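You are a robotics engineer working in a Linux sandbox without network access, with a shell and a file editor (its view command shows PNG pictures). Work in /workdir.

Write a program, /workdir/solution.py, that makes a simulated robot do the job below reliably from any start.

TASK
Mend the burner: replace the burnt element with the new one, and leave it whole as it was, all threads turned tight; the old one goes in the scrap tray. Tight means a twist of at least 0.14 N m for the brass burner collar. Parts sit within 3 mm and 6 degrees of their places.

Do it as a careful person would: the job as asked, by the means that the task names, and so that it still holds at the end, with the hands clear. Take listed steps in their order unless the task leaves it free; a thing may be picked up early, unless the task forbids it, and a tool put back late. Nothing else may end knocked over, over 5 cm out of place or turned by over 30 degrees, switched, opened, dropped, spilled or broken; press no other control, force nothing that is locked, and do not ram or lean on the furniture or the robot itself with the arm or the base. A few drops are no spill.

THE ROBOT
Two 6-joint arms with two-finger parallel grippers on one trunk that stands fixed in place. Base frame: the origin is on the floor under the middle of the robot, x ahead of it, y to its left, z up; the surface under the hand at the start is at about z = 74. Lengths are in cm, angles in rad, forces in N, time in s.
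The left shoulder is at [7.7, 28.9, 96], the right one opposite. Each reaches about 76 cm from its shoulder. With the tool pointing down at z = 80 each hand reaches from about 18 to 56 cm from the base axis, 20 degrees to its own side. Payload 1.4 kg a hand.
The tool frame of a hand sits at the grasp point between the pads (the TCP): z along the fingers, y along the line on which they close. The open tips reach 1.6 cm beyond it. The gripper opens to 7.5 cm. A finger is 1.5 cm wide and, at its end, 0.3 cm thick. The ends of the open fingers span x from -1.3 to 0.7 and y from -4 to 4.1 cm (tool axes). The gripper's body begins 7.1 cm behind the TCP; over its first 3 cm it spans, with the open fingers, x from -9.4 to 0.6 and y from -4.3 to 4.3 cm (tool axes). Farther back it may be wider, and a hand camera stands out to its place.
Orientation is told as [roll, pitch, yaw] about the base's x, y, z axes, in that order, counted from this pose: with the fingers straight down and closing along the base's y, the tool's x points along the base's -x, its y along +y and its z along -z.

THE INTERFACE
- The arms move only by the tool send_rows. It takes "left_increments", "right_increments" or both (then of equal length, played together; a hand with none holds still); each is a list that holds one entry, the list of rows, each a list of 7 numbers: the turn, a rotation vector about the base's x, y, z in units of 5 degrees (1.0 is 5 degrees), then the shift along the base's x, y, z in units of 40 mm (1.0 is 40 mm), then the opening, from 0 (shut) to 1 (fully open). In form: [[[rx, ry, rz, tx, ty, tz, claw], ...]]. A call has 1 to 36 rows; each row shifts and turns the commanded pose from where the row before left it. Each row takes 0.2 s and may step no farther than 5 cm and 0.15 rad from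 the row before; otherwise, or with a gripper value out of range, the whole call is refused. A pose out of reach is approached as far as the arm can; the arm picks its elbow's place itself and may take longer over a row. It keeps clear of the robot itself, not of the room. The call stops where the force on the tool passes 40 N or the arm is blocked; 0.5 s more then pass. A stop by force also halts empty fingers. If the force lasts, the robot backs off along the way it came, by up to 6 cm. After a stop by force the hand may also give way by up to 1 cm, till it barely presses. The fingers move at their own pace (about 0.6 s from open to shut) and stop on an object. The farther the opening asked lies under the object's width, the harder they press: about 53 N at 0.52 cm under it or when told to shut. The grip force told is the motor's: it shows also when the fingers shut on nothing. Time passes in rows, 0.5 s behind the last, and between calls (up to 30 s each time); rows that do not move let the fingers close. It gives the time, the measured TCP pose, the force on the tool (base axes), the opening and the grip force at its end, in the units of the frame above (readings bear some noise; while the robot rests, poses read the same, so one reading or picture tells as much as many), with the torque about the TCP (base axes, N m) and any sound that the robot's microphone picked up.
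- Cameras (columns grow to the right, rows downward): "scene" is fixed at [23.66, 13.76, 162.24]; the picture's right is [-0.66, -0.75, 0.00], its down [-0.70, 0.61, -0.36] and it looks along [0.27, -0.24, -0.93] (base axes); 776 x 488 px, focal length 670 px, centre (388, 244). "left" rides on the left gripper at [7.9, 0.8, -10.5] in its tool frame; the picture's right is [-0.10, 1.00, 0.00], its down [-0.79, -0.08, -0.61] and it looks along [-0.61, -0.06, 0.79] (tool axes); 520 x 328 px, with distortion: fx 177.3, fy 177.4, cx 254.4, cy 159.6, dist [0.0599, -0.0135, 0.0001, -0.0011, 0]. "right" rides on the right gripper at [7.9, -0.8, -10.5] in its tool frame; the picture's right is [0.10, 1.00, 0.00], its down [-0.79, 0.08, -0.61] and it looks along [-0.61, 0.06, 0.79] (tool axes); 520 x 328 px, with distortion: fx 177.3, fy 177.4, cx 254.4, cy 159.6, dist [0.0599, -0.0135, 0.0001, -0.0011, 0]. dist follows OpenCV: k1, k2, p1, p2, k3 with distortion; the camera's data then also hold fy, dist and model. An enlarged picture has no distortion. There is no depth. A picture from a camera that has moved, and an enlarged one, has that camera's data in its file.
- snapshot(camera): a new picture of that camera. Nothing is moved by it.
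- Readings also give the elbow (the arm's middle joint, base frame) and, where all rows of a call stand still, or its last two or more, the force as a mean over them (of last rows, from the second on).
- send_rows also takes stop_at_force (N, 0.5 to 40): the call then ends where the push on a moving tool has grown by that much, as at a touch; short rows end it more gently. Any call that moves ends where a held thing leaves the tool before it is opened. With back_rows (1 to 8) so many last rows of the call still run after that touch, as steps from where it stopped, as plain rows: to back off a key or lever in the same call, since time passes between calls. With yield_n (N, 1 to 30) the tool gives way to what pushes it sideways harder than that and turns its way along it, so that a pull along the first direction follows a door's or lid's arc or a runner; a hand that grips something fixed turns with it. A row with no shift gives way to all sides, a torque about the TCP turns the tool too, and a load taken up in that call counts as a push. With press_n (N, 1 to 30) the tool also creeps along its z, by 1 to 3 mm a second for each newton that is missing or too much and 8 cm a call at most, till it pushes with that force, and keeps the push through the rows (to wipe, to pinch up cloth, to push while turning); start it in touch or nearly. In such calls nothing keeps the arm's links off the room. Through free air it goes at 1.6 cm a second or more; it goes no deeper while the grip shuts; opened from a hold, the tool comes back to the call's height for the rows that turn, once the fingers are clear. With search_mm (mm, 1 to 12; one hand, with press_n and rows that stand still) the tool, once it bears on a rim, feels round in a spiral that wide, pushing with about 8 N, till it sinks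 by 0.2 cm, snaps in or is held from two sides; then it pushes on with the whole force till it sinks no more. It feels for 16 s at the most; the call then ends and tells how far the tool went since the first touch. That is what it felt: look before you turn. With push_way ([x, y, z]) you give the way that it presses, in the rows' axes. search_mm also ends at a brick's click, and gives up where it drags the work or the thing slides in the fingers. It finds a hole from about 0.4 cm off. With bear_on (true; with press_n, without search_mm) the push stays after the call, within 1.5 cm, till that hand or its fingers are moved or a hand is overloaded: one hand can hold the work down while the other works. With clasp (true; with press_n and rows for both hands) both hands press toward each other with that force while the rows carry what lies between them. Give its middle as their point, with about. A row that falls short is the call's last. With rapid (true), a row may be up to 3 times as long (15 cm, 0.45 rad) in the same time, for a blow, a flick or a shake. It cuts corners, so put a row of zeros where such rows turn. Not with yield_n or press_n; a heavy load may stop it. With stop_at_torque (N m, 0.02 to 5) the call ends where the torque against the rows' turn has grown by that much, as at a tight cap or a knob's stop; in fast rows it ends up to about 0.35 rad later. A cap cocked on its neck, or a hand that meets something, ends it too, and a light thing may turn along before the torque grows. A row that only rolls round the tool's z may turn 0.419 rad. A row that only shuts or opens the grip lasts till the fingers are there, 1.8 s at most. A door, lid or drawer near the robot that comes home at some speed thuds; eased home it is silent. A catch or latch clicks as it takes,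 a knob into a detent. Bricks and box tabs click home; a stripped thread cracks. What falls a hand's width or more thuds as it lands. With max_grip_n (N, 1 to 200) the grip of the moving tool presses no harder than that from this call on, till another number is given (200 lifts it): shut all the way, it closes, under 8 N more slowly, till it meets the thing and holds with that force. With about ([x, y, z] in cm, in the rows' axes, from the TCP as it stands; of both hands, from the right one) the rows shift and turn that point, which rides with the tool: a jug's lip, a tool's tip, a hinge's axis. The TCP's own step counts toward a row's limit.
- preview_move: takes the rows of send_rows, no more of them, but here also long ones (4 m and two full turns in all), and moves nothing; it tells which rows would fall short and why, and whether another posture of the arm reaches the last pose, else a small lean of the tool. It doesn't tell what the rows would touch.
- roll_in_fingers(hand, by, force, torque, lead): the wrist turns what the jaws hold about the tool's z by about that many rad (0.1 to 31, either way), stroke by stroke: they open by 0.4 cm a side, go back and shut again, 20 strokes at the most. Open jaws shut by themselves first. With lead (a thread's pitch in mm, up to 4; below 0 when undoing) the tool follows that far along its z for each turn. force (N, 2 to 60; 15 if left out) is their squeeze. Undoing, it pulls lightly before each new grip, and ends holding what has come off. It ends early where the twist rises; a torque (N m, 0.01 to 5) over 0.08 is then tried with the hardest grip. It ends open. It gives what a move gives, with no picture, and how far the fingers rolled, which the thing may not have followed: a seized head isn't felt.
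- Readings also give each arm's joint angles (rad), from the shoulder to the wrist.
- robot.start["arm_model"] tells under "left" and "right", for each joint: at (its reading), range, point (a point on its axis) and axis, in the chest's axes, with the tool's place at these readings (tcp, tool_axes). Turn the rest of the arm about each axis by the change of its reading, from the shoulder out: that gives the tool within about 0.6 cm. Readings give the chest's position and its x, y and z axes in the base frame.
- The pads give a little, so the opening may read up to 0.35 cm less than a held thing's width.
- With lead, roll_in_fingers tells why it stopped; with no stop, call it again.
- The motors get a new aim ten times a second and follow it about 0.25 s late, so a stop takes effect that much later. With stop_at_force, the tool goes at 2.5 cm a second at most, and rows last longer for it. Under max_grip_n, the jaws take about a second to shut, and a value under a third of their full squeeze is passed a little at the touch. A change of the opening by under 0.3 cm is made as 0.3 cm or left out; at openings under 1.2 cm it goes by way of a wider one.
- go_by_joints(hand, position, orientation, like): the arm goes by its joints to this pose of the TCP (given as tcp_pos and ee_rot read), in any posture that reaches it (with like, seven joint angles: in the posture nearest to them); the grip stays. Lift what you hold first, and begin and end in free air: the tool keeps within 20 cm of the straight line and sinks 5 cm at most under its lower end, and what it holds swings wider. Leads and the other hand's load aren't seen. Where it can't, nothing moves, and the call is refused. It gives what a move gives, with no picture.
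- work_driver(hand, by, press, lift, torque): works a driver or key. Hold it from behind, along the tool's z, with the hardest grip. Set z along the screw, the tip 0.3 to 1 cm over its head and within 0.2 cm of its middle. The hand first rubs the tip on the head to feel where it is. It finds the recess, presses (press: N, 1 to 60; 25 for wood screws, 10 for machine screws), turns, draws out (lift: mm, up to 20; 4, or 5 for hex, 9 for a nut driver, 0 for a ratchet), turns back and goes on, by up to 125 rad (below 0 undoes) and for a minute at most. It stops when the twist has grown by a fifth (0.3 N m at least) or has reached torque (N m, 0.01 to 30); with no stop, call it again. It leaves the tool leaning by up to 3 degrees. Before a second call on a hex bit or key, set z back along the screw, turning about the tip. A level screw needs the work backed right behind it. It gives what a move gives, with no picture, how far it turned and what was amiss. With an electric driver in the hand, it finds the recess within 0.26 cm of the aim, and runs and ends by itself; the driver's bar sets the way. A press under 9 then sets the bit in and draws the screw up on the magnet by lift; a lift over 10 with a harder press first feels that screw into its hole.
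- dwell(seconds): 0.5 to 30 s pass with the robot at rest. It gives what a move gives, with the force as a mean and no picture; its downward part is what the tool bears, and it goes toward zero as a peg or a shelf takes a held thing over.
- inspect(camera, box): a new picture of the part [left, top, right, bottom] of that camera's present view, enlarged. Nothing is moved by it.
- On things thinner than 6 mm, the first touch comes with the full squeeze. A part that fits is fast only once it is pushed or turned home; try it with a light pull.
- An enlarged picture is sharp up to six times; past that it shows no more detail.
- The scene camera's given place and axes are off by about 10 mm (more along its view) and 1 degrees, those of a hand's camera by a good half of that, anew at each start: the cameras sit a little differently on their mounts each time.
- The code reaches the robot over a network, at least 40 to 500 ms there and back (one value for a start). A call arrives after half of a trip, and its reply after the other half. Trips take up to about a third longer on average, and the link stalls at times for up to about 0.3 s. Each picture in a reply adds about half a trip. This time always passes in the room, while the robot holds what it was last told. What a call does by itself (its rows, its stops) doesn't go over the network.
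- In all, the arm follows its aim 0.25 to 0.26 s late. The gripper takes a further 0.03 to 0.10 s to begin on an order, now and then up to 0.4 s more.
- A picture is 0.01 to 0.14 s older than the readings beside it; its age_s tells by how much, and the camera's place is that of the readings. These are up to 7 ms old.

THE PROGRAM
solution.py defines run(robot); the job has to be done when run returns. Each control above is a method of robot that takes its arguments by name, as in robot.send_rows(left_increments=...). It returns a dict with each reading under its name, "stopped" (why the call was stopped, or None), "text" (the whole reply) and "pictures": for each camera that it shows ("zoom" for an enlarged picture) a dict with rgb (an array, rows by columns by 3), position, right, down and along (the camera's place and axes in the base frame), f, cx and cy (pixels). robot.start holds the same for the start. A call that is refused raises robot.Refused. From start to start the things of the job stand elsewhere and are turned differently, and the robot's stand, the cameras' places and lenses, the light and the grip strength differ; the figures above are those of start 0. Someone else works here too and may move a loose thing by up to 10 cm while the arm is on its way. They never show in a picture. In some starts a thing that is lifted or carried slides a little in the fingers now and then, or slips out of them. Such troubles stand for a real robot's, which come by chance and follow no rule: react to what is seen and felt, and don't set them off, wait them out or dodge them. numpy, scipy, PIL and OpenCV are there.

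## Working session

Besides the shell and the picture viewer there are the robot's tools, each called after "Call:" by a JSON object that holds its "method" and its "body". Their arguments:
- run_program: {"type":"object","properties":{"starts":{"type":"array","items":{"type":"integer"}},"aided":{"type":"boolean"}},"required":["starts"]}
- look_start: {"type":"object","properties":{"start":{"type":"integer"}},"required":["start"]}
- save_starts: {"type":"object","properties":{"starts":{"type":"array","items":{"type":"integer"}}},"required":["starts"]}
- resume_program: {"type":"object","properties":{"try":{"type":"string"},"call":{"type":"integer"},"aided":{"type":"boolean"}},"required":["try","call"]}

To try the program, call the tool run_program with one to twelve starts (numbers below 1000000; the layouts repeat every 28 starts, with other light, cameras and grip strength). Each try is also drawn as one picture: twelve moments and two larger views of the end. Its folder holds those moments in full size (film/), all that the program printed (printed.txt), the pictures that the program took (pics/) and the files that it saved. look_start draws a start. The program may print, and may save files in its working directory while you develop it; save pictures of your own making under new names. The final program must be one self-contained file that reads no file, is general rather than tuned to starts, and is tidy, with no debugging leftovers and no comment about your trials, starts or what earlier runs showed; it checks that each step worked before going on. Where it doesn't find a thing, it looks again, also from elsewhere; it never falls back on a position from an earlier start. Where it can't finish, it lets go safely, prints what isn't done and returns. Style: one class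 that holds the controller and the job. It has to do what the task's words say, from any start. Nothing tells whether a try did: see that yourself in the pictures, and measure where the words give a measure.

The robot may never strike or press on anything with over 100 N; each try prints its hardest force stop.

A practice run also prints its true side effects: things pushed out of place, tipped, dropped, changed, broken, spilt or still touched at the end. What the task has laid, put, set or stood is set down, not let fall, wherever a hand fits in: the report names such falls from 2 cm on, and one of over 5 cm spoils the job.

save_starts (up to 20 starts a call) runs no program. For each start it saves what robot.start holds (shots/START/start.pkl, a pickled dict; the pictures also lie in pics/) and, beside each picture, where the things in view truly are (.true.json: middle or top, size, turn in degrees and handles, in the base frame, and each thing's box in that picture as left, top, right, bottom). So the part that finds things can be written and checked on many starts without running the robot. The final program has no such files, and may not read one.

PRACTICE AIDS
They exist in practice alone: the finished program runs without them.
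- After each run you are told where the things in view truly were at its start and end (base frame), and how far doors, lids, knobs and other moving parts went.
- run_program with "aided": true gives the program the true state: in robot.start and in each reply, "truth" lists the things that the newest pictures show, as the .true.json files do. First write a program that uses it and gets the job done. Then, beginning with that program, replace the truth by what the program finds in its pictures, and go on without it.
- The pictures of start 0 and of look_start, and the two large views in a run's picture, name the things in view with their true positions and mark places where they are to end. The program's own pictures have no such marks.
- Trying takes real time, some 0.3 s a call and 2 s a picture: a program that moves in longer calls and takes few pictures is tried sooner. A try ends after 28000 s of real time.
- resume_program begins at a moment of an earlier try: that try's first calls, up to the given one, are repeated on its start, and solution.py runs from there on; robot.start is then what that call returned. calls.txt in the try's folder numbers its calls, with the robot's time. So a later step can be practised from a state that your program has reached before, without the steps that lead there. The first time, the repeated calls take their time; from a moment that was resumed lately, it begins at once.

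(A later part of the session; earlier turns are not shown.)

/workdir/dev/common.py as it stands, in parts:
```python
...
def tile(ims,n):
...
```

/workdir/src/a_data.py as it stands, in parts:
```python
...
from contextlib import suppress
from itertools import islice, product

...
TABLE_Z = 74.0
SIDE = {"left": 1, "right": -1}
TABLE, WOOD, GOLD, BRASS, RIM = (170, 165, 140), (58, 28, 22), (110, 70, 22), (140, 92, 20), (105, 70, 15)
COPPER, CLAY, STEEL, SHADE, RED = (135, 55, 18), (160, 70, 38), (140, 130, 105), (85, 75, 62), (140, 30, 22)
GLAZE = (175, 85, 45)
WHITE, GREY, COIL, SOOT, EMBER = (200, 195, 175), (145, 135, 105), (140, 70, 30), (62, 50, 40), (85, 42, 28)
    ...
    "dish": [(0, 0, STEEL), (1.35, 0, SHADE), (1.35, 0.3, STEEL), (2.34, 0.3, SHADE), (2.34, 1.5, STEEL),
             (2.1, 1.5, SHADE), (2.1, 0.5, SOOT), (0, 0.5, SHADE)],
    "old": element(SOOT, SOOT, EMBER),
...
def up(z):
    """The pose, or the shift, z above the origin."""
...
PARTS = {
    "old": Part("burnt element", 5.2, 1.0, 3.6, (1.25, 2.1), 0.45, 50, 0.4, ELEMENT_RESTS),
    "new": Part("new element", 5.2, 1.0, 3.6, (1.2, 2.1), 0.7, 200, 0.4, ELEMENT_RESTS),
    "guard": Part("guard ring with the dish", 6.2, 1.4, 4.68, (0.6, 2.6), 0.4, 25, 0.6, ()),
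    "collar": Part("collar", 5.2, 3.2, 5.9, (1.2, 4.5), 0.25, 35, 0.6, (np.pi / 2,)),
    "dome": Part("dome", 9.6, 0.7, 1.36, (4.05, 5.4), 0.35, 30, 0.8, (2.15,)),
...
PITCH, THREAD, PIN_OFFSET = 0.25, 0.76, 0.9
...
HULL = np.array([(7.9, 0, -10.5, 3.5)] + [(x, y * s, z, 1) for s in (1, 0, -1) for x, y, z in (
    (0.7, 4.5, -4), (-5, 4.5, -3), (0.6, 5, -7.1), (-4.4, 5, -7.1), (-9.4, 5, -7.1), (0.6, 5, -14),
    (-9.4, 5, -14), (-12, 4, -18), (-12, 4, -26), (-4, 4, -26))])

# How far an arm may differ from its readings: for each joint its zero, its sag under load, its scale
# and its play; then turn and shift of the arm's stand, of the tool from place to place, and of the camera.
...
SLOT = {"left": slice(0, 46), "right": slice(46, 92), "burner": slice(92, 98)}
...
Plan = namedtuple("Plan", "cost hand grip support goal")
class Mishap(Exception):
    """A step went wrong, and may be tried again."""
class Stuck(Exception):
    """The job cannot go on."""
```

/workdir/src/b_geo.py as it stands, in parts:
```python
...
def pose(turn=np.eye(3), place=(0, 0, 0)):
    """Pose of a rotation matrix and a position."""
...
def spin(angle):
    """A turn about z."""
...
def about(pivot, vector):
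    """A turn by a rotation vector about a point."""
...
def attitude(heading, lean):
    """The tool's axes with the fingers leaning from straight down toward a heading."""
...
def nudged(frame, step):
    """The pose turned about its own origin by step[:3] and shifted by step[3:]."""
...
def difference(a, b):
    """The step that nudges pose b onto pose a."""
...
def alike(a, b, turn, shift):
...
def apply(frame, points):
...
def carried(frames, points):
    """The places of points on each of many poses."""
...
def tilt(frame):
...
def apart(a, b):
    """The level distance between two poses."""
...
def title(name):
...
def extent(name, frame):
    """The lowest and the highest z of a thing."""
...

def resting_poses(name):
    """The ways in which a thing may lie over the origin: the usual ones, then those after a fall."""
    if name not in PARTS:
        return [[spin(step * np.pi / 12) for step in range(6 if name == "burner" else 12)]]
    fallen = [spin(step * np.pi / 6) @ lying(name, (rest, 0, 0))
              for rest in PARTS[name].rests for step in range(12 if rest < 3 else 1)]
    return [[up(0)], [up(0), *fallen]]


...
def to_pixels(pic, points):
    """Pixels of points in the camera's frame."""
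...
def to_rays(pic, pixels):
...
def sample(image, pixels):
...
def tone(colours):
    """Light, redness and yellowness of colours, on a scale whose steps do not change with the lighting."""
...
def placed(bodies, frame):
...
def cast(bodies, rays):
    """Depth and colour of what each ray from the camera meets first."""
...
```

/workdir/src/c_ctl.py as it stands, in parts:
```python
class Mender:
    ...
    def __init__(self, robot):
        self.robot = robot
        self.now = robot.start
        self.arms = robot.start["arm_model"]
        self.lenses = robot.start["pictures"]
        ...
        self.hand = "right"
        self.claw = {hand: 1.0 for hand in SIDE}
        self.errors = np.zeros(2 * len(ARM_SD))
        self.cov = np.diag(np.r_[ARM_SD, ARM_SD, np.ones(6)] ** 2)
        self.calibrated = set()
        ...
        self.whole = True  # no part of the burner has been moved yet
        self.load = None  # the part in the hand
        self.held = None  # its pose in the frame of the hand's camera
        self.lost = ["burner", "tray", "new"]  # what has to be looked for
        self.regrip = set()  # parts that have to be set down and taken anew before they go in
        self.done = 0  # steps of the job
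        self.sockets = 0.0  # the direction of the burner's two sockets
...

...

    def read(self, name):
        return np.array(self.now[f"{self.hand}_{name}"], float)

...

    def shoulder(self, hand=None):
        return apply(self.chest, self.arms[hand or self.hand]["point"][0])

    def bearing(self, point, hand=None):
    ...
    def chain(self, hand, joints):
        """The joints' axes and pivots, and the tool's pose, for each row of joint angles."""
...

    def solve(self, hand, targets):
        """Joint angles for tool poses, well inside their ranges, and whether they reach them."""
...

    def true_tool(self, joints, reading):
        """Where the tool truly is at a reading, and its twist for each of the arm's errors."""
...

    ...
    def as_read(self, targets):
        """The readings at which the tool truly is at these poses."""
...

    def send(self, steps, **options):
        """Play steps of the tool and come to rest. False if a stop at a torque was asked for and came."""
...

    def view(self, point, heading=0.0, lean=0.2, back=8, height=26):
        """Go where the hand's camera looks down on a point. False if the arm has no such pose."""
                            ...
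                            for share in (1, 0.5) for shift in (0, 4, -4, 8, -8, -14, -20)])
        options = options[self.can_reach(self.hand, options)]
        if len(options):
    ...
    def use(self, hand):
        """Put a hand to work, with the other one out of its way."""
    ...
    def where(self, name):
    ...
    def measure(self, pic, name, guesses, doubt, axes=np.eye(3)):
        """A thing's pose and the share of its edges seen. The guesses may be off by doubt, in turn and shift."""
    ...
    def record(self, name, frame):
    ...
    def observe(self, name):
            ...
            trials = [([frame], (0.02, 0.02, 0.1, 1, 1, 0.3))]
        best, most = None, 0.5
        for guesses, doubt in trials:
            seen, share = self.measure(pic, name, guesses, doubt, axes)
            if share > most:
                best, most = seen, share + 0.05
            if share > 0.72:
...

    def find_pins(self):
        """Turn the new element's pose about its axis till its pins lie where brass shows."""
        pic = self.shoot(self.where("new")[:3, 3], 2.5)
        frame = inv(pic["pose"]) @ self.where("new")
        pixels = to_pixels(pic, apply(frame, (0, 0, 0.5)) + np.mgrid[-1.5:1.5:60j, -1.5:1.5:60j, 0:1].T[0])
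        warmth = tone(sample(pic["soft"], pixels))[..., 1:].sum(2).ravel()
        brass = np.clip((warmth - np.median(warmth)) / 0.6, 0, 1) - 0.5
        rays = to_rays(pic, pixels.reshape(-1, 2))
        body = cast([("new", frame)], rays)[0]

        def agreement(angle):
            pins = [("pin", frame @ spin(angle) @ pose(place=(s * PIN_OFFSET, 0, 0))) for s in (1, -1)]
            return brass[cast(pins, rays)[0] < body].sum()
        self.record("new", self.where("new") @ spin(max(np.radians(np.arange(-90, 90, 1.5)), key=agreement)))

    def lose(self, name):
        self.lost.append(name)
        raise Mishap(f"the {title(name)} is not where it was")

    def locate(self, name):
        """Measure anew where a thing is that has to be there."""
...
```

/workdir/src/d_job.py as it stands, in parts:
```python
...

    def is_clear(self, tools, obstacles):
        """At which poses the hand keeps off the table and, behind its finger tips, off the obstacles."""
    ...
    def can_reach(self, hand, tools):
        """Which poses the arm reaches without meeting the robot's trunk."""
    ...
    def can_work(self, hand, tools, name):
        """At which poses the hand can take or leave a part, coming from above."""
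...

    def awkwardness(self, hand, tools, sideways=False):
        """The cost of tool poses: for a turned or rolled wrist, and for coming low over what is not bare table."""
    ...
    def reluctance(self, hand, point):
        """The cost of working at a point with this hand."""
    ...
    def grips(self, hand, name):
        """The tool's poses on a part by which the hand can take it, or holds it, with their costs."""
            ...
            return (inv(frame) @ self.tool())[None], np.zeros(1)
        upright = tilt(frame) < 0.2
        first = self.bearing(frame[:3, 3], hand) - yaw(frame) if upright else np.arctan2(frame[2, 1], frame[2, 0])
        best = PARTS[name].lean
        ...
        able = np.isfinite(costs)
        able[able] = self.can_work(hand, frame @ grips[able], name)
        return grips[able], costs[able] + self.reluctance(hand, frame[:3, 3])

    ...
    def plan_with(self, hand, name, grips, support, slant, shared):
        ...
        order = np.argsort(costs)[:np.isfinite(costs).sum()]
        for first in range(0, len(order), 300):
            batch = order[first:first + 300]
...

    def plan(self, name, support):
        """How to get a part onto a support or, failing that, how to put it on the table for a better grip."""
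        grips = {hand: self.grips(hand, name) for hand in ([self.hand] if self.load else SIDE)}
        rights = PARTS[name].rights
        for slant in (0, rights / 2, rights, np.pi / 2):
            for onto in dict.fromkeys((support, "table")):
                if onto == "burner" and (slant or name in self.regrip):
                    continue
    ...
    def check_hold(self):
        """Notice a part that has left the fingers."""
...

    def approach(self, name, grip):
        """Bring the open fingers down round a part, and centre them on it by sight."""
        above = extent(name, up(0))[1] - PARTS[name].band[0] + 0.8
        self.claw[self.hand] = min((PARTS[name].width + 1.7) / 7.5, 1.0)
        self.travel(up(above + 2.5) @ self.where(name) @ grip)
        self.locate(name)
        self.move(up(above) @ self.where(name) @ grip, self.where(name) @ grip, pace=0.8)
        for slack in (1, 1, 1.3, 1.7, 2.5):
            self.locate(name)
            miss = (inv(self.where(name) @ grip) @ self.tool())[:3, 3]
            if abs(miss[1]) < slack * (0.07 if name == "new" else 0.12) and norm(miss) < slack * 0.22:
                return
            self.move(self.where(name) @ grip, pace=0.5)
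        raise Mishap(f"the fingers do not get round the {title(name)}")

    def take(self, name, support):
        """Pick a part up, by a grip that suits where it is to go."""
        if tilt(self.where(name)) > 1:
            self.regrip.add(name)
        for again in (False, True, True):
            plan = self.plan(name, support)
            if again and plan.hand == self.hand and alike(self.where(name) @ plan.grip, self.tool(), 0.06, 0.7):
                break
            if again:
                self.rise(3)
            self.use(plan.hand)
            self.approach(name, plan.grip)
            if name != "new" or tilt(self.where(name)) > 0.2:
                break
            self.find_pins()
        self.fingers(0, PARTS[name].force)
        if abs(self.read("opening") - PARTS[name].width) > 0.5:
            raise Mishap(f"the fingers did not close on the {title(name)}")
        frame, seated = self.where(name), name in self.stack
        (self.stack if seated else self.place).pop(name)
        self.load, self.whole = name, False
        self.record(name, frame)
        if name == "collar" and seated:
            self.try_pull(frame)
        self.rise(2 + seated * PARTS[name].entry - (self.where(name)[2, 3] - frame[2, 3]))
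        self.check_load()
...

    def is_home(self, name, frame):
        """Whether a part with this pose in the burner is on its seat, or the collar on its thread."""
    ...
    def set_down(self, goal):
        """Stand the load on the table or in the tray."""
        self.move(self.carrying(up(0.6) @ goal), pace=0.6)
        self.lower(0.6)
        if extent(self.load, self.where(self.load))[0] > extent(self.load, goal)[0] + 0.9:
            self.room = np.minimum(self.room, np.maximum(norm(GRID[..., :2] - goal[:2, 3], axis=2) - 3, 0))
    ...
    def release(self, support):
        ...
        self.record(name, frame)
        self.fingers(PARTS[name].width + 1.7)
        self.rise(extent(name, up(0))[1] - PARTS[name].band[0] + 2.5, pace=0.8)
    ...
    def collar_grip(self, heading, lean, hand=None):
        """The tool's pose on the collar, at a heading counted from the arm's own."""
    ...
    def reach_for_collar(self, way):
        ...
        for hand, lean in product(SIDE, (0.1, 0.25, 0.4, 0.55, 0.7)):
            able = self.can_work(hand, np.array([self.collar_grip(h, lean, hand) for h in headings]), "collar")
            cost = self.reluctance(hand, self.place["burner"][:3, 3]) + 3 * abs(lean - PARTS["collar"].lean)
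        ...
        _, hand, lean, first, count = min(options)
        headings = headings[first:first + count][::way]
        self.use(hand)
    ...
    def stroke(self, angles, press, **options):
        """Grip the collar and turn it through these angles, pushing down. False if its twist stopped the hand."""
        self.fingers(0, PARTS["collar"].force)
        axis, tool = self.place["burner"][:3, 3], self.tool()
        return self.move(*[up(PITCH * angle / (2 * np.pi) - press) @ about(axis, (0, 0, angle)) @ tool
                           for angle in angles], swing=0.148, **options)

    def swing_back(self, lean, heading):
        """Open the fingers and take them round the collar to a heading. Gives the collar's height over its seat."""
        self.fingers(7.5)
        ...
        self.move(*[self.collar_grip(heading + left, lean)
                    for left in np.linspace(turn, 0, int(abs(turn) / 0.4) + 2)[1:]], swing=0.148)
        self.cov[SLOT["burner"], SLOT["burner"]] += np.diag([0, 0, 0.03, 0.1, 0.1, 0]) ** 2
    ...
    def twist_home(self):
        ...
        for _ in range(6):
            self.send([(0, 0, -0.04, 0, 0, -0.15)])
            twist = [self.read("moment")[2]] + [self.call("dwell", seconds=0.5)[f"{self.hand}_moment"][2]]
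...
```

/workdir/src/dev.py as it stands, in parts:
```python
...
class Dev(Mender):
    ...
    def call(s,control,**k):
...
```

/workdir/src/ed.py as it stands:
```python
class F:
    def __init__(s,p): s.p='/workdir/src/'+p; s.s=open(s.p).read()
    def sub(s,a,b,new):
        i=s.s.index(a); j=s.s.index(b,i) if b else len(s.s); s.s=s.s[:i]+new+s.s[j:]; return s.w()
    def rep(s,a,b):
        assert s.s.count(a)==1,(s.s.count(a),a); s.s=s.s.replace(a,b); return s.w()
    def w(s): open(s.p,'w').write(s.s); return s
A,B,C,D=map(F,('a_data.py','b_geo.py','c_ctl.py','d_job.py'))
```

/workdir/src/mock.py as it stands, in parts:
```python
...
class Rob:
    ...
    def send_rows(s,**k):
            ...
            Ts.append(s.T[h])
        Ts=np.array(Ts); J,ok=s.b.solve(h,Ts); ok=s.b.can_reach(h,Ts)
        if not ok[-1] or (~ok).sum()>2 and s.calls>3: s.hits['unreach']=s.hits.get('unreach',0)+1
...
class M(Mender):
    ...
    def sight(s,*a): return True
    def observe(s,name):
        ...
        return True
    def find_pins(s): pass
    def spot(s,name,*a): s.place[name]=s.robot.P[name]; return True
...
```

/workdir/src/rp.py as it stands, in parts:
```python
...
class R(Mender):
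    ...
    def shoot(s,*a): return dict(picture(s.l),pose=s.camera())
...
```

```bash
cd /workdir/src; cat > /tmp/e.py <<'E'
import sys; sys.path.insert(0,'/workdir/src')
from ed import *
A.rep('(2.1, 0.5, SOOT), (0, 0.5, SHADE)]','(2.1, 0.5, SOOT), (0, 0.5, DIM)]')
A.rep('GLAZE = (175, 85, 45)','GLAZE, DIM = (175, 85, 45), (73, 62, 50)')
A.rep('(85, 75, 62)','(84, 73, 61)')
A.rep('''# How far an arm may differ''','''# For each joint: how far it trails its aim by friction, how near its ends it may come, and from where on it is strained.
FRICTION = np.array([3, 5, 0, 5, 4, 5, 3]) / 1000
MARGIN, COMFORT = np.array([0.05, 0.05, 0, 0.25, 0.03, 0.2, 0.08]), np.array([0.15, 0.15, 0, 0.4, 0.15, 0.3, 0.25])

# How far an arm may differ''')

C.rep('''        self.errors = np.zeros''','''        self.aim = {hand: self.reading(hand) for hand in SIDE}  # the poses that the motors are told
        self.sag = {hand: np.zeros(6) for hand in SIDE}  # how far these have to lie beyond the poses wanted
        self.errors = np.zeros''')
C.rep('''        self.done = 0''','''        self.pins_seen = False  # whether it is known how the new element's pins lie in the fingers
        self.done = 0''')
C.sub('    def read(self','    def shoulder','''    def read(self, name, hand=None):
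        return np.array(self.now[f"{hand or self.hand}_{name}"], float)

    def reading(self, hand=None):
        """The tool's pose as the motors tell it."""
        turn = Rotation.from_euler("xyz", self.read("ee_rot", hand)).as_matrix()
        return pose(turn @ attitude(0, 0), self.read("tcp_pos", hand))

''')
C.sub('    def solve(self','    def true_tool','''    def limits(self, hand):
        """The least and the greatest angle to use of each joint, as it truly stands."""
        low, high = np.array(self.arms[hand]["range"]).T + self.errors[SLOT[hand]][:7] * (MARGIN > 0)
        return low + MARGIN, high - MARGIN

    def solve(self, hand, targets):
        """The postures that come nearest to tool poses: their joint angles, tool poses and the slopes between these."""
        weight = np.array([20, 20, 20, 1, 1, 1])
        joints, step = np.tile([0, 0.5, 0, 1.7, 0.5, 1.57, 0], (len(targets), 1)), 0
        joints[:, 0] = self.bearing(targets[:, :3, 3], hand)
        for _ in range(20):
            joints = np.clip(joints + step, *self.limits(hand))
            axes, pivots, tools = self.chain(hand, joints)
            slopes = np.dstack([axes, np.cross(axes, tools[:, None, :3, 3] - pivots)]) * (MARGIN > 0)[:, None]
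            miss, slope = difference(targets, tools) * weight, slopes * weight
            if abs(miss).max() < 0.02:
                break
            step = np.linalg.solve(slope @ slope.swapaxes(1, 2) + 0.5 * np.eye(7), slope @ miss[..., None])[..., 0]
            step /= np.maximum(1, 2 * abs(step).max(1, keepdims=True))
        return joints, tools, slopes

''')
C.sub('    def send(self','    def view(','''    def send(self, aims=(), **options):
        """Lead the motors through aims, and come to rest. False if a stop at a torque was asked for and came."""
        hand, steps = self.hand, []
        for last, aim in zip([self.aim[hand], *aims], aims):
            way = difference(aim, last)
            count = int(max(norm(way[3:]) / 4.9, norm(way[:3]) / 0.149)) + 1
            steps += [way / count] * count
        steps.append(np.zeros(6))
        for batch in np.array_split(steps, (len(steps) + 35) // 36):
            rows = np.c_[np.degrees(batch[:, :3]) / 5, batch[:, 3:] / 4, [self.claw[hand]] * len(batch)]
            reply = self.call("send_rows", **{f"{hand}_increments": [rows.tolist()]}, **options)
            hitch = reply["stopped"] or "out of reach" * ("out of reach" in reply["text"])
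            self.aim[hand] = nudged(self.reading(), self.sag[hand]) if hitch else reduce(nudged, batch, self.aim[hand])
            self.check_hold()
            if reply["stopped"] and "stop_at_torque" in options:
                return False
            if hitch:
                raise Mishap(f"the hand was stopped ({hitch})")
        return True

    def push(self, *targets, pace=0.6, shake=0.0, **options):
        """Lead the tool through true poses, whatever it meets, by pace cm a row.

        The aim runs ahead by as much as friction holds each joint back. A shake that dies away
        at the end leaves the joints in the middle of the range in which friction holds them.
        """
        goals, last, aims = self.as_read(targets), self.reading(), []
        for goal, slope in zip(goals, self.solve(self.hand, goals)[2]):
            way = difference(goal, last)
            lead = FRICTION * np.clip(way @ np.linalg.pinv(slope) / 0.003, -1, 1) @ slope
            count = int(max(norm(way[3:]) / pace, norm(way[:3]) / 0.135)) + 1
            aims += [nudged(nudged(last, way * (row + 1) / count), lead) for row in range(count)]
            last = goal
        if shake:
            aims += [nudged(last, shake * (1 - row / 7) * np.r_[0, 0, 0, np.cos(2.2 * row + np.r_[2.2, 2.2, 0.6])])
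                     for row in range(8)]
        return self.send([nudged(aim, self.sag[self.hand]) for aim in aims], **options)

    def move(self, *targets, pace=2.5, exact=False):
        """Take the tool through true poses in free air, and learn from where it ends how far the arm sags."""
        way = norm(difference(targets[-1], self.tool())[3:])
        self.push(*targets, pace=pace, shake=0.7 * exact)
        miss = difference(targets[-1], self.tool())
        if norm(miss[3:]) > 3:
            self.sag[self.hand] *= 0.5
            raise Mishap("the hand is held back")
        self.sag[self.hand] += miss * (0.9 if exact else min(0.2 + way / 50, 0.5))

    def rise(self, height):
        self.move(*self.within_reach(up(height) @ self.tool()[None]), pace=0.8)

    def within_reach(self, tools):
        return self.solve(self.hand, tools)[1]

    def fingers(self, width, force=200):
        self.claw[self.hand] = float(np.clip(width / 7.5, 0, 1))
        self.send([self.aim[self.hand]], max_grip_n=force)

    def travel(self, target, exact=False):
        """Go up, over what stands in the way along an arc round the shoulder, and down to a pose."""
        pivot = pose(place=(*self.shoulder()[:2], 0))
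        start = self.tool()
        first, last = self.bearing(start[:3, 3]), self.bearing(target[:3, 3])
        near, far = spin(-first) @ inv(pivot) @ start, spin(-last) @ inv(pivot) @ target
        path = np.array([pivot @ spin(first + s * (last - first)) @ nudged(near, s * difference(far, near))
                         for s in np.linspace(0, 1, 3 + int(apart(start, target) / 4))])
        obstacles, spare = self.obstacles(), min(1.5 + apart(start, target) / 5, 3.5)
        hang = 2
        if self.load:
            on_tool = inv(start) @ self.where(self.load)
            hang = max(frame[2, 3] - extent(self.load, frame @ on_tool)[0] for frame in path)
        below = (norm(obstacles[:, :2] - path[:, None, :2, 3], axis=2) < obstacles[:, 2] + 4 + spare).any(0)
        path[:, 2, 3] = np.maximum(path[:, 2, 3], max([TABLE_Z + 2.3, *obstacles[below, 3]]) + hang + spare)
        while clearance(path, obstacles).min() < spare - 0.5:
            path[:, 2, 3] = np.maximum(path[:, 2, 3], path[:, 2, 3].min() + 1)
        path = self.within_reach(path)
        self.move(path[0], *path, pace=2 if self.load else 3)
        if exact or not alike(path[-1], target, 0.03, 1):
            self.move(*self.within_reach(target[None]), pace=1.5, exact=exact)

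''')
A.rep('from itertools','from functools import reduce\nfrom itertools')
C.rep('options = options[self.can_reach(self.hand, options)]','options = options[self.strain(self.hand, options) < 1]')
C.rep('''        best, most = None, 0.5
        for guesses, doubt in trials:
            seen, share = self.measure(pic, name, guesses, doubt, axes)
''','''        best, most = None, 0.5
        for guesses, doubt in trials:
            seen, share = self.measure(pic, name, guesses, doubt, axes)
            share -= 0.15 * norm(seen[:3, 2] - frame[:3, 2])
''')
C.sub('    def find_pins','    def lose','''    def find_pins(self):
        """Turn the new element's pose about its axis till its pins lie where brass shows, if it does so clearly."""
        pic = self.shoot(self.where("new")[:3, 3], 2.5)
        frame = inv(pic["pose"]) @ self.where("new")
        pixels = to_pixels(pic, apply(frame, (0, 0, 0.5)) + np.mgrid[-1.5:1.5:60j, -1.5:1.5:60j, 0:1].T[0])
        warmth = tone(sample(pic["soft"], pixels))[..., 1:].sum(2).ravel()
        brass = np.clip((warmth - np.median(warmth)) / 0.6, 0, 1) - 0.5
        rays = to_rays(pic, pixels.reshape(-1, 2))
        body, angles = cast([("new", frame)], rays)[0], np.radians(np.arange(-90, 90, 1.5))
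        pins = [("pin", pose(place=(side * PIN_OFFSET, 0, 0))) for side in (1, -1)]
        shown = np.array([cast(placed(pins, frame @ spin(angle)), rays)[0] < body for angle in angles])
        scores = shown @ brass
        best = scores.argmax()
        rival = scores[abs(np.sin(angles - angles[best])) > 0.6].max()
        self.pinfo = (shown[best].sum(), scores[best], rival, np.median(scores), np.degrees(angles[best]))
        if scores[best] > 3 and scores[best] - rival > 0.3 * shown[best].sum():
            self.record("new", self.where("new") @ spin(angles[best]))
            self.pins_seen = True

''')
B.rep('''def resting_poses''','''def clearance(tools, obstacles):
    """How far the hand behind its finger tips keeps off the table and off upright cylinders, at each pose."""
    points = carried(tools, HULL[:, :3])[:, :, None]
    gaps = np.maximum(norm(points[..., :2] - obstacles[:, :2], axis=3) - obstacles[:, 2], points[..., 2] - obstacles[:, 3])
    return (np.dstack([gaps, points[..., 2] - TABLE_Z]) - HULL[:, 3:]).min((1, 2))


def resting_poses''')
D.sub('    def is_clear','    def awkwardness','''    def strain(self, hand, tools):
        """The cost of tool poses near the joints' ends or the robot's trunk; infinite where the arm cannot go."""
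        points = carried(tools, HULL[:, :3])
        gap = np.maximum(points[..., 0] - HULL[:, 3] - 17, abs(points[..., 1]) - 43).min(1)
        cost = np.full(len(tools), np.inf)
        near = (gap > 0) & (norm(tools[:, :3, 3] - self.shoulder(hand), axis=1) < 74)
        if near.any():
            (joints, reached, _), (low, high) = self.solve(hand, tools[near]), self.limits(hand)
            tight = np.maximum(COMFORT - np.minimum(joints - low, high - joints), 0) / (COMFORT + 1e-3)
            cost[near] = np.where(alike(reached, tools[near], 0.005, 0.1), 2 * (tight ** 2).sum(1), np.inf)
        return cost + np.maximum(1 - gap / 1.5, 0) ** 2

    def effort(self, hand, tools, name):
        """The cost of taking or leaving a part at these tool poses, coming from above; infinite where it cannot be."""
        gap = clearance(tools, self.obstacles(without=name))
        tips = carried(tools, list(product((0.7, -0.8), (3, -3), [1.6])))[..., 2].min(1) - TABLE_Z
        cost = np.where((gap > -0.3) & (tips > (-0.5 if self.load else 0.15)), np.maximum(0.8 - gap, 0) ** 2, np.inf)
        for height in (0, 6):
            able = np.isfinite(cost)
            cost[able] += self.strain(hand, up(height) @ tools[able])
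        return cost

''')
D.rep('''        upright = tilt(frame) < 0.2
''','''        upright, frame = tilt(frame) < 0.2, up(max(TABLE_Z - extent(name, frame)[0], 0)) @ frame
''')
D.rep('''        able[able] = self.can_work(hand, frame @ grips[able], name)
        return''','''        costs[able] += self.effort(hand, frame @ grips[able], name)
        able = np.isfinite(costs)
        return''')
D.sub('        for first in range(0, len(order), 300)','    def plan(self','''        totals = np.full(len(costs), np.inf)
        for first in range(0, len(order), 300):
            batch = order[first:first + 300]
            if totals.min() > costs[batch[0]] + 0.1:
                totals[batch] = costs[batch] + self.effort(hand, tools[batch], name)
        best = totals.argmin()
        if np.isinf(totals[best]):
            return None
        return Plan(totals[best], hand, grips[best % len(grips)], support, poses.reshape(-1, 4, 4)[best])

''')
D.sub('    def approach(self','    def is_home','''    def approach(self, name, grip):
        """Bring the open fingers down round a part, and centre them on it by sight."""
        above = extent(name, up(0))[1] - PARTS[name].band[0] + 0.8
        self.claw[self.hand] = min((PARTS[name].width + 2) / 7.5, 1.0)
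        self.travel(up(above + 2.5) @ self.where(name) @ grip, exact=True)
        self.locate(name)
        self.move(up(above) @ self.where(name) @ grip, self.where(name) @ grip, pace=0.8, exact=True)
        for slack in (1, 1, 1.3, 1.7, 2.5):
            self.locate(name)
            miss = (inv(self.where(name) @ grip) @ self.tool())[:3, 3]
            if abs(miss[1]) < slack * (0.07 if name == "new" else 0.1) and norm(miss) < slack * 0.2:
                return
            self.move(self.where(name) @ grip, pace=0.5, exact=True)
        raise Mishap(f"the fingers do not get round the {title(name)}")

    def take(self, name, support):
        """Pick a part up, by a grip that suits where it is to go."""
        self.pins_seen = False
        for again in (False, True, True):
            plan = self.plan(name, support)
            if again and plan.hand == self.hand and alike(self.where(name) @ plan.grip, self.tool(), 0.06, 0.7):
                break
            if again:
                self.rise(3)
            self.use(plan.hand)
            self.approach(name, plan.grip)
            if name != "new" or tilt(self.where(name)) > 0.2:
                break
            self.find_pins()
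        tool = self.tool()
        self.fingers(0, PARTS[name].force)
        if abs(self.read("opening") - PARTS[name].width) > 0.5:
            raise Mishap(f"the fingers did not close on the {title(name)}")
        frame, seated = self.where(name), name in self.stack
        (self.stack if seated else self.place).pop(name)
        self.load, self.whole = name, False
        self.record(name, frame)
        if name == "collar" and seated:
            self.try_pull(tool, frame)
        self.push(up(2 + seated * PARTS[name].entry) @ tool)
        self.check_load()

    def try_pull(self, tool, frame):
        """Pull too lightly to carry off the burner, and leave the collar on it if a thread still holds it."""
        self.push(up(1) @ tool, shake=0.5)
        if self.where("collar")[2, 3] < frame[2, 3] + 0.3:
            self.load, self.stack["collar"] = None, inv(self.place["burner"]) @ frame
            self.push(tool)
            raise Mishap("the collar is not free yet")

    def check_load(self):
        """See how the part lies in the fingers now."""
        if not self.observe(self.load):
            self.regrip.add(self.load)
        elif self.load == "new" and not self.pins_seen and apart(self.tool(), self.place["burner"]) > 6:
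            self.find_pins()

    def carrying(self, frame):
        """The tool's pose that gives its load this pose."""
        return frame @ inv(self.where(self.load)) @ self.tool()

    def lower(self, goal):
        """Take the load down to a pose, and on till the soft arm lags because the load bears on something."""
        tool = self.carrying(goal)
        height = self.tool()[2, 3] - tool[2, 3]
        for level in (*np.linspace(height, -0.5, int(max(height, 0) / 1.6) + 2)[1:], -0.9, -1.3, -1.7):
            self.push(up(level) @ tool, pace=0.3, shake=0.5)
            if self.tool()[2, 3] > tool[2, 3] + level + 0.35:
                break

    def wiggle(self, goal):
        """Feel round with the load, pushing it down toward a pose."""
        tool = self.carrying(goal)
        tool[2, 3] = self.tool()[2, 3] - 0.9
        self.send([nudged(tool_aim, np.sin(phase / 6) ** 2 * np.r_[0, 0, 0.15 * np.sin(1.6 * phase),
                                                                  0.6 * np.cos(phase), 0.6 * np.sin(phase), 0])
                   for tool_aim in [nudged(self.as_read([tool])[0], self.sag[self.hand])]
                   for phase in np.linspace(0, 6 * np.pi, 34)])

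    def seat(self, goal):
        """Centre the load over the burner by sight, and slide it home."""
        name = self.load
        entry = PARTS[name].entry
        for height, tolerance in ((1, 0), (0.5, 0.07), (0.5, 0.08), (0.5, 0.1), (0.5, 0.12)):
            self.move(self.carrying(up(entry + height) @ self.place["burner"] @ goal), pace=0.6, exact=True)
            self.locate("burner")
            self.check_load()
            if apart(self.where(name), self.place["burner"]) < tolerance:
                break
        for wiggles in (False, True):
            if wiggles:
                self.wiggle(self.place["burner"] @ goal)
            self.lower(self.place["burner"] @ goal)
            self.locate("burner")
            self.observe(name)
            if self.is_home(name, inv(self.place["burner"]) @ self.where(name)):
                return
        raise Mishap(f"the {title(name)} did not go home")

''')
D.rep('''        self.move(self.carrying(up(0.6) @ goal), pace=0.6)
        self.lower(0.6)
''','''        self.move(self.carrying(up(1.2) @ goal), pace=0.8)
        self.lower(goal)
''')
D.rep('''        self.load = None
        self.regrip.discard(name)''','''        self.push(up(-0.1) @ self.tool())
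        self.load = None
        self.regrip.discard(name)''')
D.rep('self.fingers(PARTS[name].width + 1.7)','self.fingers(PARTS[name].width + 2)')
D.rep('''        for again in (False, True, True):
            plan = self.plan(name, support)
            height''','''        for again in (False, True, True, True):
            plan = self.plan(name, support)
            height''')
D.rep('''        rights = PARTS[name].rights
''','''        rights = PARTS[name].rights
        unfit = name in self.regrip or self.load == "new" and not self.pins_seen
''')
D.rep('(slant or name in self.regrip)','(slant or unfit)')
D.sub('            able = self.can_work(hand, np.array([self.collar_grip','        headings = headings[first:first + count][::way]','''            efforts = self.effort(hand, np.array([self.collar_grip(h, lean, hand) for h in headings]), "collar")
            cost = self.reluctance(hand, self.place["burner"][:3, 3]) + 3 * abs(lean - PARTS["collar"].lean)
            options += [(cost - 0.15 * count + 0.02 * abs(2 * first + count - len(headings))
                         + 0.5 * efforts[first:first + count].max(), hand, lean, first, count)
                        for count in range(6, 20) for first in range(len(headings) - count + 1)]
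        cost, hand, lean, first, count = min(options)
        if np.isinf(cost):
            raise Stuck("no hand can turn the collar")
''')
D.sub('        self.fingers(0, PARTS["collar"].force)\n        axis','    def swing_back','''        axis, tool = self.place["burner"][:3, 3], self.tool()
        self.fingers(0, PARTS["collar"].force)
        return self.push(*[up(PITCH * angle / (2 * np.pi) - press) @ about(axis, (0, 0, angle)) @ tool
                           for angle in angles], pace=2.5, **options)

''')
D.rep('int(abs(turn) / 0.4) + 2)[1:]], swing=0.148)','int(abs(turn) / 0.4) + 2)[1:]])')
D.rep('self.send([(0, 0, -0.04, 0, 0, -0.15)])','self.send([nudged(self.aim[self.hand], (0, 0, -0.04, 0, 0, -0.15))])')
E
python /tmp/e.py; sed -i 's/J,ok=s.b.solve(h,Ts); ok=s.b.can_reach(h,Ts)/J,Tr,_=s.b.solve(h,Ts); ok=alike(Tr,Ts,.03,.5)/' mock.py; sed -i 's/def find_pins(s): pass/def find_pins(s): s.pins_seen=True/' mock.py;  time (seq 0 27 | OMP_NUM_THREADS=1 xargs -P 2 -n 1 python mock.py 2>&1 | cut -c1-260)
```

```text
Traceback (most recent call last):
  File "/workdir/src/mock.py", line 65, in <module>
    t=time.time(); r=Rob(n); r.b=b=M(r); b.notes=[]; b.mend()
                                                     ~~~~~~^^
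  File "/workdir/solution.py", line 1506, in mend
    o=s.tr.get(TRUE[name])
            ~~^^^^^^^^^^^^
  File "/workdir/solution.py", line 1474, in achieve
    class Dev(Mender):
    
  File "/workdir/solution.py", line 1363, in bring
    """Screw the collar down till it stops. True once it is on its seat and bears the twist."""
        ^^^^^^^^^^^^^^^^^
  File "/workdir/solution.py", line 1345, in put
    for _ in range(3):
  File "/workdir/src/mock.py", line 60, in release
    super().release(support)
    ~~~~~~~~~~~~~~~^^^^^^^^^
  File "/workdir/solution.py", line 1320, in release
    if not options:
TypeError: Mender.rise() got an unexpected keyword argument 'pace'
Traceback (most recent call last):
  File "/workdir/src/mock.py", line 65, in <module>
    t=time.time(); r=Rob(n); r.b=b=M(r); b.notes=[]; b.mend()
                                                     ~~~~~~^^
  File "/workdir/solution.py", line 1506, in mend
    o=s.tr.get(TRUE[name])
            ~~^^^^^^^^^^^^
  File "/workdir/solution.py", line 1474, in achieve
    class Dev(Mender):
    
  File "/workdir/solution.py", line 1363, in bring
    """Screw the collar down till it stops. True once it is on its seat and bears the twist."""
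        ^^^^^^^^^^^^^^^^^
  File "/workdir/solution.py", line 1345, in put
    for _ in range(3):
  File "/workdir/src/mock.py", line 60, in release
    super().release(support)
    ~~~~~~~~~~~~~~~^^^^^^^^^
  File "/workdir/solution.py", line 1320, in release
    if not options:
TypeError: Mender.rise() got an unexpected keyword argument 'pace'
Traceback (most recent call last):
  File "/workdir/src/mock.py", line 65, in <module>
    t=time.time(); r=Rob(n); r.b=b=M(r); b.notes=[]; b.mend()
                                                     ~~~~~~^^
  File "/workdir/solution.py", line 1506, in mend
    o=s.tr.get(TRUE[name])
            ~~^^^^^^^^^^^^
  File "/workdir/solution.py", line 1474, in achieve
    class Dev(Mender):
    
  File "/workdir/solution.py", line 1363, in bring
    """Screw the collar down till it stops. True once it is on its seat and bears the twist."""
        ^^^^^^^^^^^^^^^^^
  File "/workdir/solution.py", line 1345, in put
    for _ in range(3):
  File "/workdir/src/mock.py", line 60, in release
    super().release(support)
    ~~~~~~~~~~~~~~~^^^^^^^^^
  File "/workdir/solution.py", line 1320, in release
    if not options:
TypeError: Mender.rise() got an unexpected keyword argument 'pace'
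Traceback (most recent call last):
  File "/workdir/src/mock.py", line 65, in <module>
    t=time.time(); r=Rob(n); r.b=b=M(r); b.notes=[]; b.mend()
                                                     ~~~~~~^^
  File "/workdir/solution.py", line 1506, in mend
    o=s.tr.get(TRUE[name])
            ~~^^^^^^^^^^^^
  File "/workdir/solution.py", line 1474, in achieve
    class Dev(Mender):
    
  File "/workdir/solution.py", line 1363, in bring
    """Screw the collar down till it stops. True once it is on its seat and bears the twist."""
        ^^^^^^^^^^^^^^^^^
  File "/workdir/solution.py", line 1345, in put
    for _ in range(3):
  File "/workdir/src/mock.py", line 60, in release
    super().release(support)
    ~~~~~~~~~~~~~~~^^^^^^^^^
  File "/workdir/solution.py", line 1320, in release
    if not options:
TypeError: Mender.rise() got an unexpected keyword argument 'pace'
Traceback (most recent call last):
  File "/workdir/src/mock.py", line 65, in <module>
    t=time.time(); r=Rob(n); r.b=b=M(r); b.notes=[]; b.mend()
                                                     ~~~~~~^^
  File "/workdir/solution.py", line 1506, in mend
    o=s.tr.get(TRUE[name])
            ~~^^^^^^^^^^^^
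  File "/workdir/solution.py", line 1474, in achieve
    class Dev(Mender):
    
  File "/workdir/solution.py", line 1363, in bring
    """Screw the collar down till it stops. True once it is on its seat and bears the twist."""
        ^^^^^^^^^^^^^^^^^
  File "/workdir/solution.py", line 1345, in put
    for _ in range(3):
  File "/workdir/src/mock.py", line 60, in release
    super().release(support)
    ~~~~~~~~~~~~~~~^^^^^^^^^
  File "/workdir/solution.py", line 1320, in release
    if not options:
TypeError: Mender.rise() got an unexpected keyword argument 'pace'
Traceback (most recent call last):
  File "/workdir/src/mock.py", line 65, in <module>
    t=time.time(); r=Rob(n); r.b=b=M(r); b.notes=[]; b.mend()
                                                     ~~~~~~^^
  File "/workdir/solution.py", line 1506, in mend
    o=s.tr.get(TRUE[name])
            ~~^^^^^^^^^^^^
  File "/workdir/solution.py", line 1474, in achieve
    class Dev(Mender):
    
  File "/workdir/solution.py", line 1363, in bring
    """Screw the collar down till it stops. True once it is on its seat and bears the twist."""
        ^^^^^^^^^^^^^^^^^
  File "/workdir/solution.py", line 1345, in put
    for _ in range(3):
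  File "/workdir/src/mock.py", line 60, in release
    super().release(support)
    ~~~~~~~~~~~~~~~^^^^^^^^^
  File "/workdir/solution.py", line 1320, in release
    if not options:
TypeError: Mender.rise() got an unexpected keyword argument 'pace'
Traceback (most recent call last):
  File "/workdir/src/mock.py", line 65, in <module>
    t=time.time(); r=Rob(n); r.b=b=M(r); b.notes=[]; b.mend()
                                                     ~~~~~~^^
  File "/workdir/solution.py", line 1506, in mend
    o=s.tr.get(TRUE[name])
            ~~^^^^^^^^^^^^
  File "/workdir/solution.py", line 1474, in achieve
    class Dev(Mender):
    
  File "/workdir/solution.py", line 1363, in bring
    """Screw the collar down till it stops. True once it is on its seat and bears the twist."""
        ^^^^^^^^^^^^^^^^^
  File "/workdir/solution.py", line 1345, in put
    for _ in range(3):
  File "/workdir/src/mock.py", line 60, in release
    super().release(support)
    ~~~~~~~~~~~~~~~^^^^^^^^^
  File "/workdir/solution.py", line 1320, in release
    if not options:
TypeError: Mender.rise() got an unexpected keyword argument 'pace'
Traceback (most recent call last):
  File "/workdir/src/mock.py", line 65, in <module>
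    t=time.time(); r=Rob(n); r.b=b=M(r); b.notes=[]; b.mend()
                                                     ~~~~~~^^
  File "/workdir/solution.py", line 1506, in mend
    o=s.tr.get(TRUE[name])
            ~~^^^^^^^^^^^^
  File "/workdir/solution.py", line 1474, in achieve
    class Dev(Mender):
    
  File "/workdir/solution.py", line 1363, in bring
    """Screw the collar down till it stops. True once it is on its seat and bears the twist."""
        ^^^^^^^^^^^^^^^^^
  File "/workdir/solution.py", line 1345, in put
    for _ in range(3):
  File "/workdir/src/mock.py", line 60, in release
    super().release(support)
    ~~~~~~~~~~~~~~~^^^^^^^^^
  File "/workdir/solution.py", line 1320, in release
    if not options:
TypeError: Mender.rise() got an unexpected keyword argument 'pace'
Traceback (most recent call last):
  File "/workdir/src/mock.py", line 65, in <module>
    t=time.time(); r=Rob(n); r.b=b=M(r); b.notes=[]; b.mend()
                                                     ~~~~~~^^
  File "/workdir/solution.py", line 1506, in mend
    o=s.tr.get(TRUE[name])
            ~~^^^^^^^^^^^^
  File "/workdir/solution.py", line 1474, in achieve
    class Dev(Mender):
    
  File "/workdir/solution.py", line 1363, in bring
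    """Screw the collar down till it stops. True once it is on its seat and bears the twist."""
        ^^^^^^^^^^^^^^^^^
  File "/workdir/solution.py", line 1345, in put
    for _ in range(3):
  File "/workdir/src/mock.py", line 60, in release
    super().release(support)
    ~~~~~~~~~~~~~~~^^^^^^^^^
  File "/workdir/solution.py", line 1320, in release
    if not options:
TypeError: Mender.rise() got an unexpected keyword argument 'pace'
Traceback (most recent call last):
  File "/workdir/src/mock.py", line 65, in <module>
    t=time.time(); r=Rob(n); r.b=b=M(r); b.notes=[]; b.mend()
                                                     ~~~~~~^^
  File "/workdir/solution.py", line 1506, in mend
    o=s.tr.get(TRUE[name])
            ~~^^^^^^^^^^^^
  File "/workdir/solution.py", line 1474, in achieve
    class Dev(Mender):
    
  File "/workdir/solution.py", line 1363, in bring
    """Screw the collar down till it stops. True once it is on its seat and bears the twist."""
        ^^^^^^^^^^^^^^^^^
  File "/workdir/solution.py", line 1345, in put
    for _ in range(3):
  File "/workdir/src/mock.py", line 60, in release
    super().release(support)
    ~~~~~~~~~~~~~~~^^^^^^^^^
  File "/workdir/solution.py", line 1320, in release
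    if not options:
TypeError: Mender.rise() got an unexpected keyword argument 'pace'
Traceback (most recent call last):
  File "/workdir/src/mock.py", line 65, in <module>
    t=time.time(); r=Rob(n); r.b=b=M(r); b.notes=[]; b.mend()
                                                     ~~~~~~^^
  File "/workdir/solution.py", line 1506, in mend
    o=s.tr.get(TRUE[name])
            ~~^^^^^^^^^^^^
  File "/workdir/solution.py", line 1474, in achieve
    class Dev(Mender):
    
  File "/workdir/solution.py", line 1363, in bring
    """Screw the collar down till it stops. True once it is on its seat and bears the twist."""
        ^^^^^^^^^^^^^^^^^
  File "/workdir/solution.py", line 1345, in put
    for _ in range(3):
  File "/workdir/src/mock.py", line 60, in release
    super().release(support)
    ~~~~~~~~~~~~~~~^^^^^^^^^
  File "/workdir/solution.py", line 1320, in release
    if not options:
TypeError: Mender.rise() got an unexpected keyword argument 'pace'
Traceback (most recent call last):
  File "/workdir/src/mock.py", line 65, in <module>
    t=time.time(); r=Rob(n); r.b=b=M(r); b.notes=[]; b.mend()
                                                     ~~~~~~^^
  File "/workdir/solution.py", line 1506, in mend
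    o=s.tr.get(TRUE[name])
            ~~^^^^^^^^^^^^
  File "/workdir/solution.py", line 1474, in achieve
    class Dev(Mender):
    
  File "/workdir/solution.py", line 1363, in bring
    """Screw the collar down till it stops. True once it is on its seat and bears the twist."""
        ^^^^^^^^^^^^^^^^^
  File "/workdir/solution.py", line 1345, in put
    for _ in range(3):
  File "/workdir/src/mock.py", line 60, in release
    super().release(support)
    ~~~~~~~~~~~~~~~^^^^^^^^^
  File "/workdir/solution.py", line 1320, in release
    if not options:
TypeError: Mender.rise() got an unexpected keyword argument 'pace'
Traceback (most recent call last):
  File "/workdir/src/mock.py", line 65, in <module>
    t=time.time(); r=Rob(n); r.b=b=M(r); b.notes=[]; b.mend()
                                                     ~~~~~~^^
  File "/workdir/solution.py", line 1506, in mend
    o=s.tr.get(TRUE[name])
            ~~^^^^^^^^^^^^
  File "/workdir/solution.py", line 1474, in achieve
    class Dev(Mender):
    
  File "/workdir/solution.py", line 1363, in bring
    """Screw the collar down till it stops. True once it is on its seat and bears the twist."""
        ^^^^^^^^^^^^^^^^^
  File "/workdir/solution.py", line 1345, in put
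    for _ in range(3):
  File "/workdir/src/mock.py", line 60, in release
    super().release(support)
    ~~~~~~~~~~~~~~~^^^^^^^^^
  File "/workdir/solution.py", line 1320, in release
    if not options:
TypeError: Mender.rise() got an unexpected keyword argument 'pace'
Traceback (most recent call last):
  File "/workdir/src/mock.py", line 65, in <module>
    t=time.time(); r=Rob(n); r.b=b=M(r); b.notes=[]; b.mend()
                                                     ~~~~~~^^
  File "/workdir/solution.py", line 1506, in mend
    o=s.tr.get(TRUE[name])
            ~~^^^^^^^^^^^^
  File "/workdir/solution.py", line 1474, in achieve
    class Dev(Mender):
    
  File "/workdir/solution.py", line 1363, in bring
    """Screw the collar down till it stops. True once it is on its seat and bears the twist."""
        ^^^^^^^^^^^^^^^^^
  File "/workdir/solution.py", line 1345, in put
    for _ in range(3):
  File "/workdir/src/mock.py", line 60, in release
    super().release(support)
    ~~~~~~~~~~~~~~~^^^^^^^^^
  File "/workdir/solution.py", line 1320, in release
    if not options:
TypeError: Mender.rise() got an unexpected keyword argument 'pace'
Traceback (most recent call last):
  File "/workdir/src/mock.py", line 65, in <module>
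    t=time.time(); r=Rob(n); r.b=b=M(r); b.notes=[]; b.mend()
                                                     ~~~~~~^^
  File "/workdir/solution.py", line 1506, in mend
    o=s.tr.get(TRUE[name])
            ~~^^^^^^^^^^^^
  File "/workdir/solution.py", line 1474, in achieve
    class Dev(Mender):
    
  File "/workdir/solution.py", line 1363, in bring
    """Screw the collar down till it stops. True once it is on its seat and bears the twist."""
        ^^^^^^^^^^^^^^^^^
  File "/workdir/solution.py", line 1345, in put
    for _ in range(3):
  File "/workdir/src/mock.py", line 60, in release
    super().release(support)
    ~~~~~~~~~~~~~~~^^^^^^^^^
  File "/workdir/solution.py", line 1320, in release
    if not options:
TypeError: Mender.rise() got an unexpected keyword argument 'pace'
Traceback (most recent call last):
  File "/workdir/src/mock.py", line 65, in <module>
    t=time.time(); r=Rob(n); r.b=b=M(r); b.notes=[]; b.mend()
                                                     ~~~~~~^^
  File "/workdir/solution.py", line 1506, in mend
    o=s.tr.get(TRUE[name])
            ~~^^^^^^^^^^^^
  File "/workdir/solution.py", line 1474, in achieve
    class Dev(Mender):
    
  File "/workdir/solution.py", line 1363, in bring
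    """Screw the collar down till it stops. True once it is on its seat and bears the twist."""
        ^^^^^^^^^^^^^^^^^
  File "/workdir/solution.py", line 1345, in put
    for _ in range(3):
  File "/workdir/src/mock.py", line 60, in release
    super().release(support)
    ~~~~~~~~~~~~~~~^^^^^^^^^
  File "/workdir/solution.py", line 1320, in release
    if not options:
TypeError: Mender.rise() got an unexpected keyword argument 'pace'
Traceback (most recent call last):
  File "/workdir/src/mock.py", line 65, in <module>
    t=time.time(); r=Rob(n); r.b=b=M(r); b.notes=[]; b.mend()
                                                     ~~~~~~^^
  File "/workdir/solution.py", line 1506, in mend
    o=s.tr.get(TRUE[name])
            ~~^^^^^^^^^^^^
  File "/workdir/solution.py", line 1474, in achieve
    class Dev(Mender):
    
  File "/workdir/solution.py", line 1363, in bring
    """Screw the collar down till it stops. True once it is on its seat and bears the twist."""
        ^^^^^^^^^^^^^^^^^
  File "/workdir/solution.py", line 1345, in put
    for _ in range(3):
  File "/workdir/src/mock.py", line 60, in release
    super().release(support)
    ~~~~~~~~~~~~~~~^^^^^^^^^
  File "/workdir/solution.py", line 1320, in release
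    if not options:
TypeError: Mender.rise() got an unexpected keyword argument 'pace'
Traceback (most recent call last):
  File "/workdir/src/mock.py", line 65, in <module>
    t=time.time(); r=Rob(n); r.b=b=M(r); b.notes=[]; b.mend()
                                                     ~~~~~~^^
  File "/workdir/solution.py", line 1506, in mend
    o=s.tr.get(TRUE[name])
            ~~^^^^^^^^^^^^
  File "/workdir/solution.py", line 1474, in achieve
    class Dev(Mender):
    
  File "/workdir/solution.py", line 1363, in bring
    """Screw the collar down till it stops. True once it is on its seat and bears the twist."""
        ^^^^^^^^^^^^^^^^^
  File "/workdir/solution.py", line 1345, in put
    for _ in range(3):
  File "/workdir/src/mock.py", line 60, in release
    super().release(support)
    ~~~~~~~~~~~~~~~^^^^^^^^^
  File "/workdir/solution.py", line 1320, in release
    if not options:
TypeError: Mender.rise() got an unexpected keyword argument 'pace'
Traceback (most recent call last):
  File "/workdir/src/mock.py", line 65, in <module>
    t=time.time(); r=Rob(n); r.b=b=M(r); b.notes=[]; b.mend()
                                                     ~~~~~~^^
  File "/workdir/solution.py", line 1506, in mend
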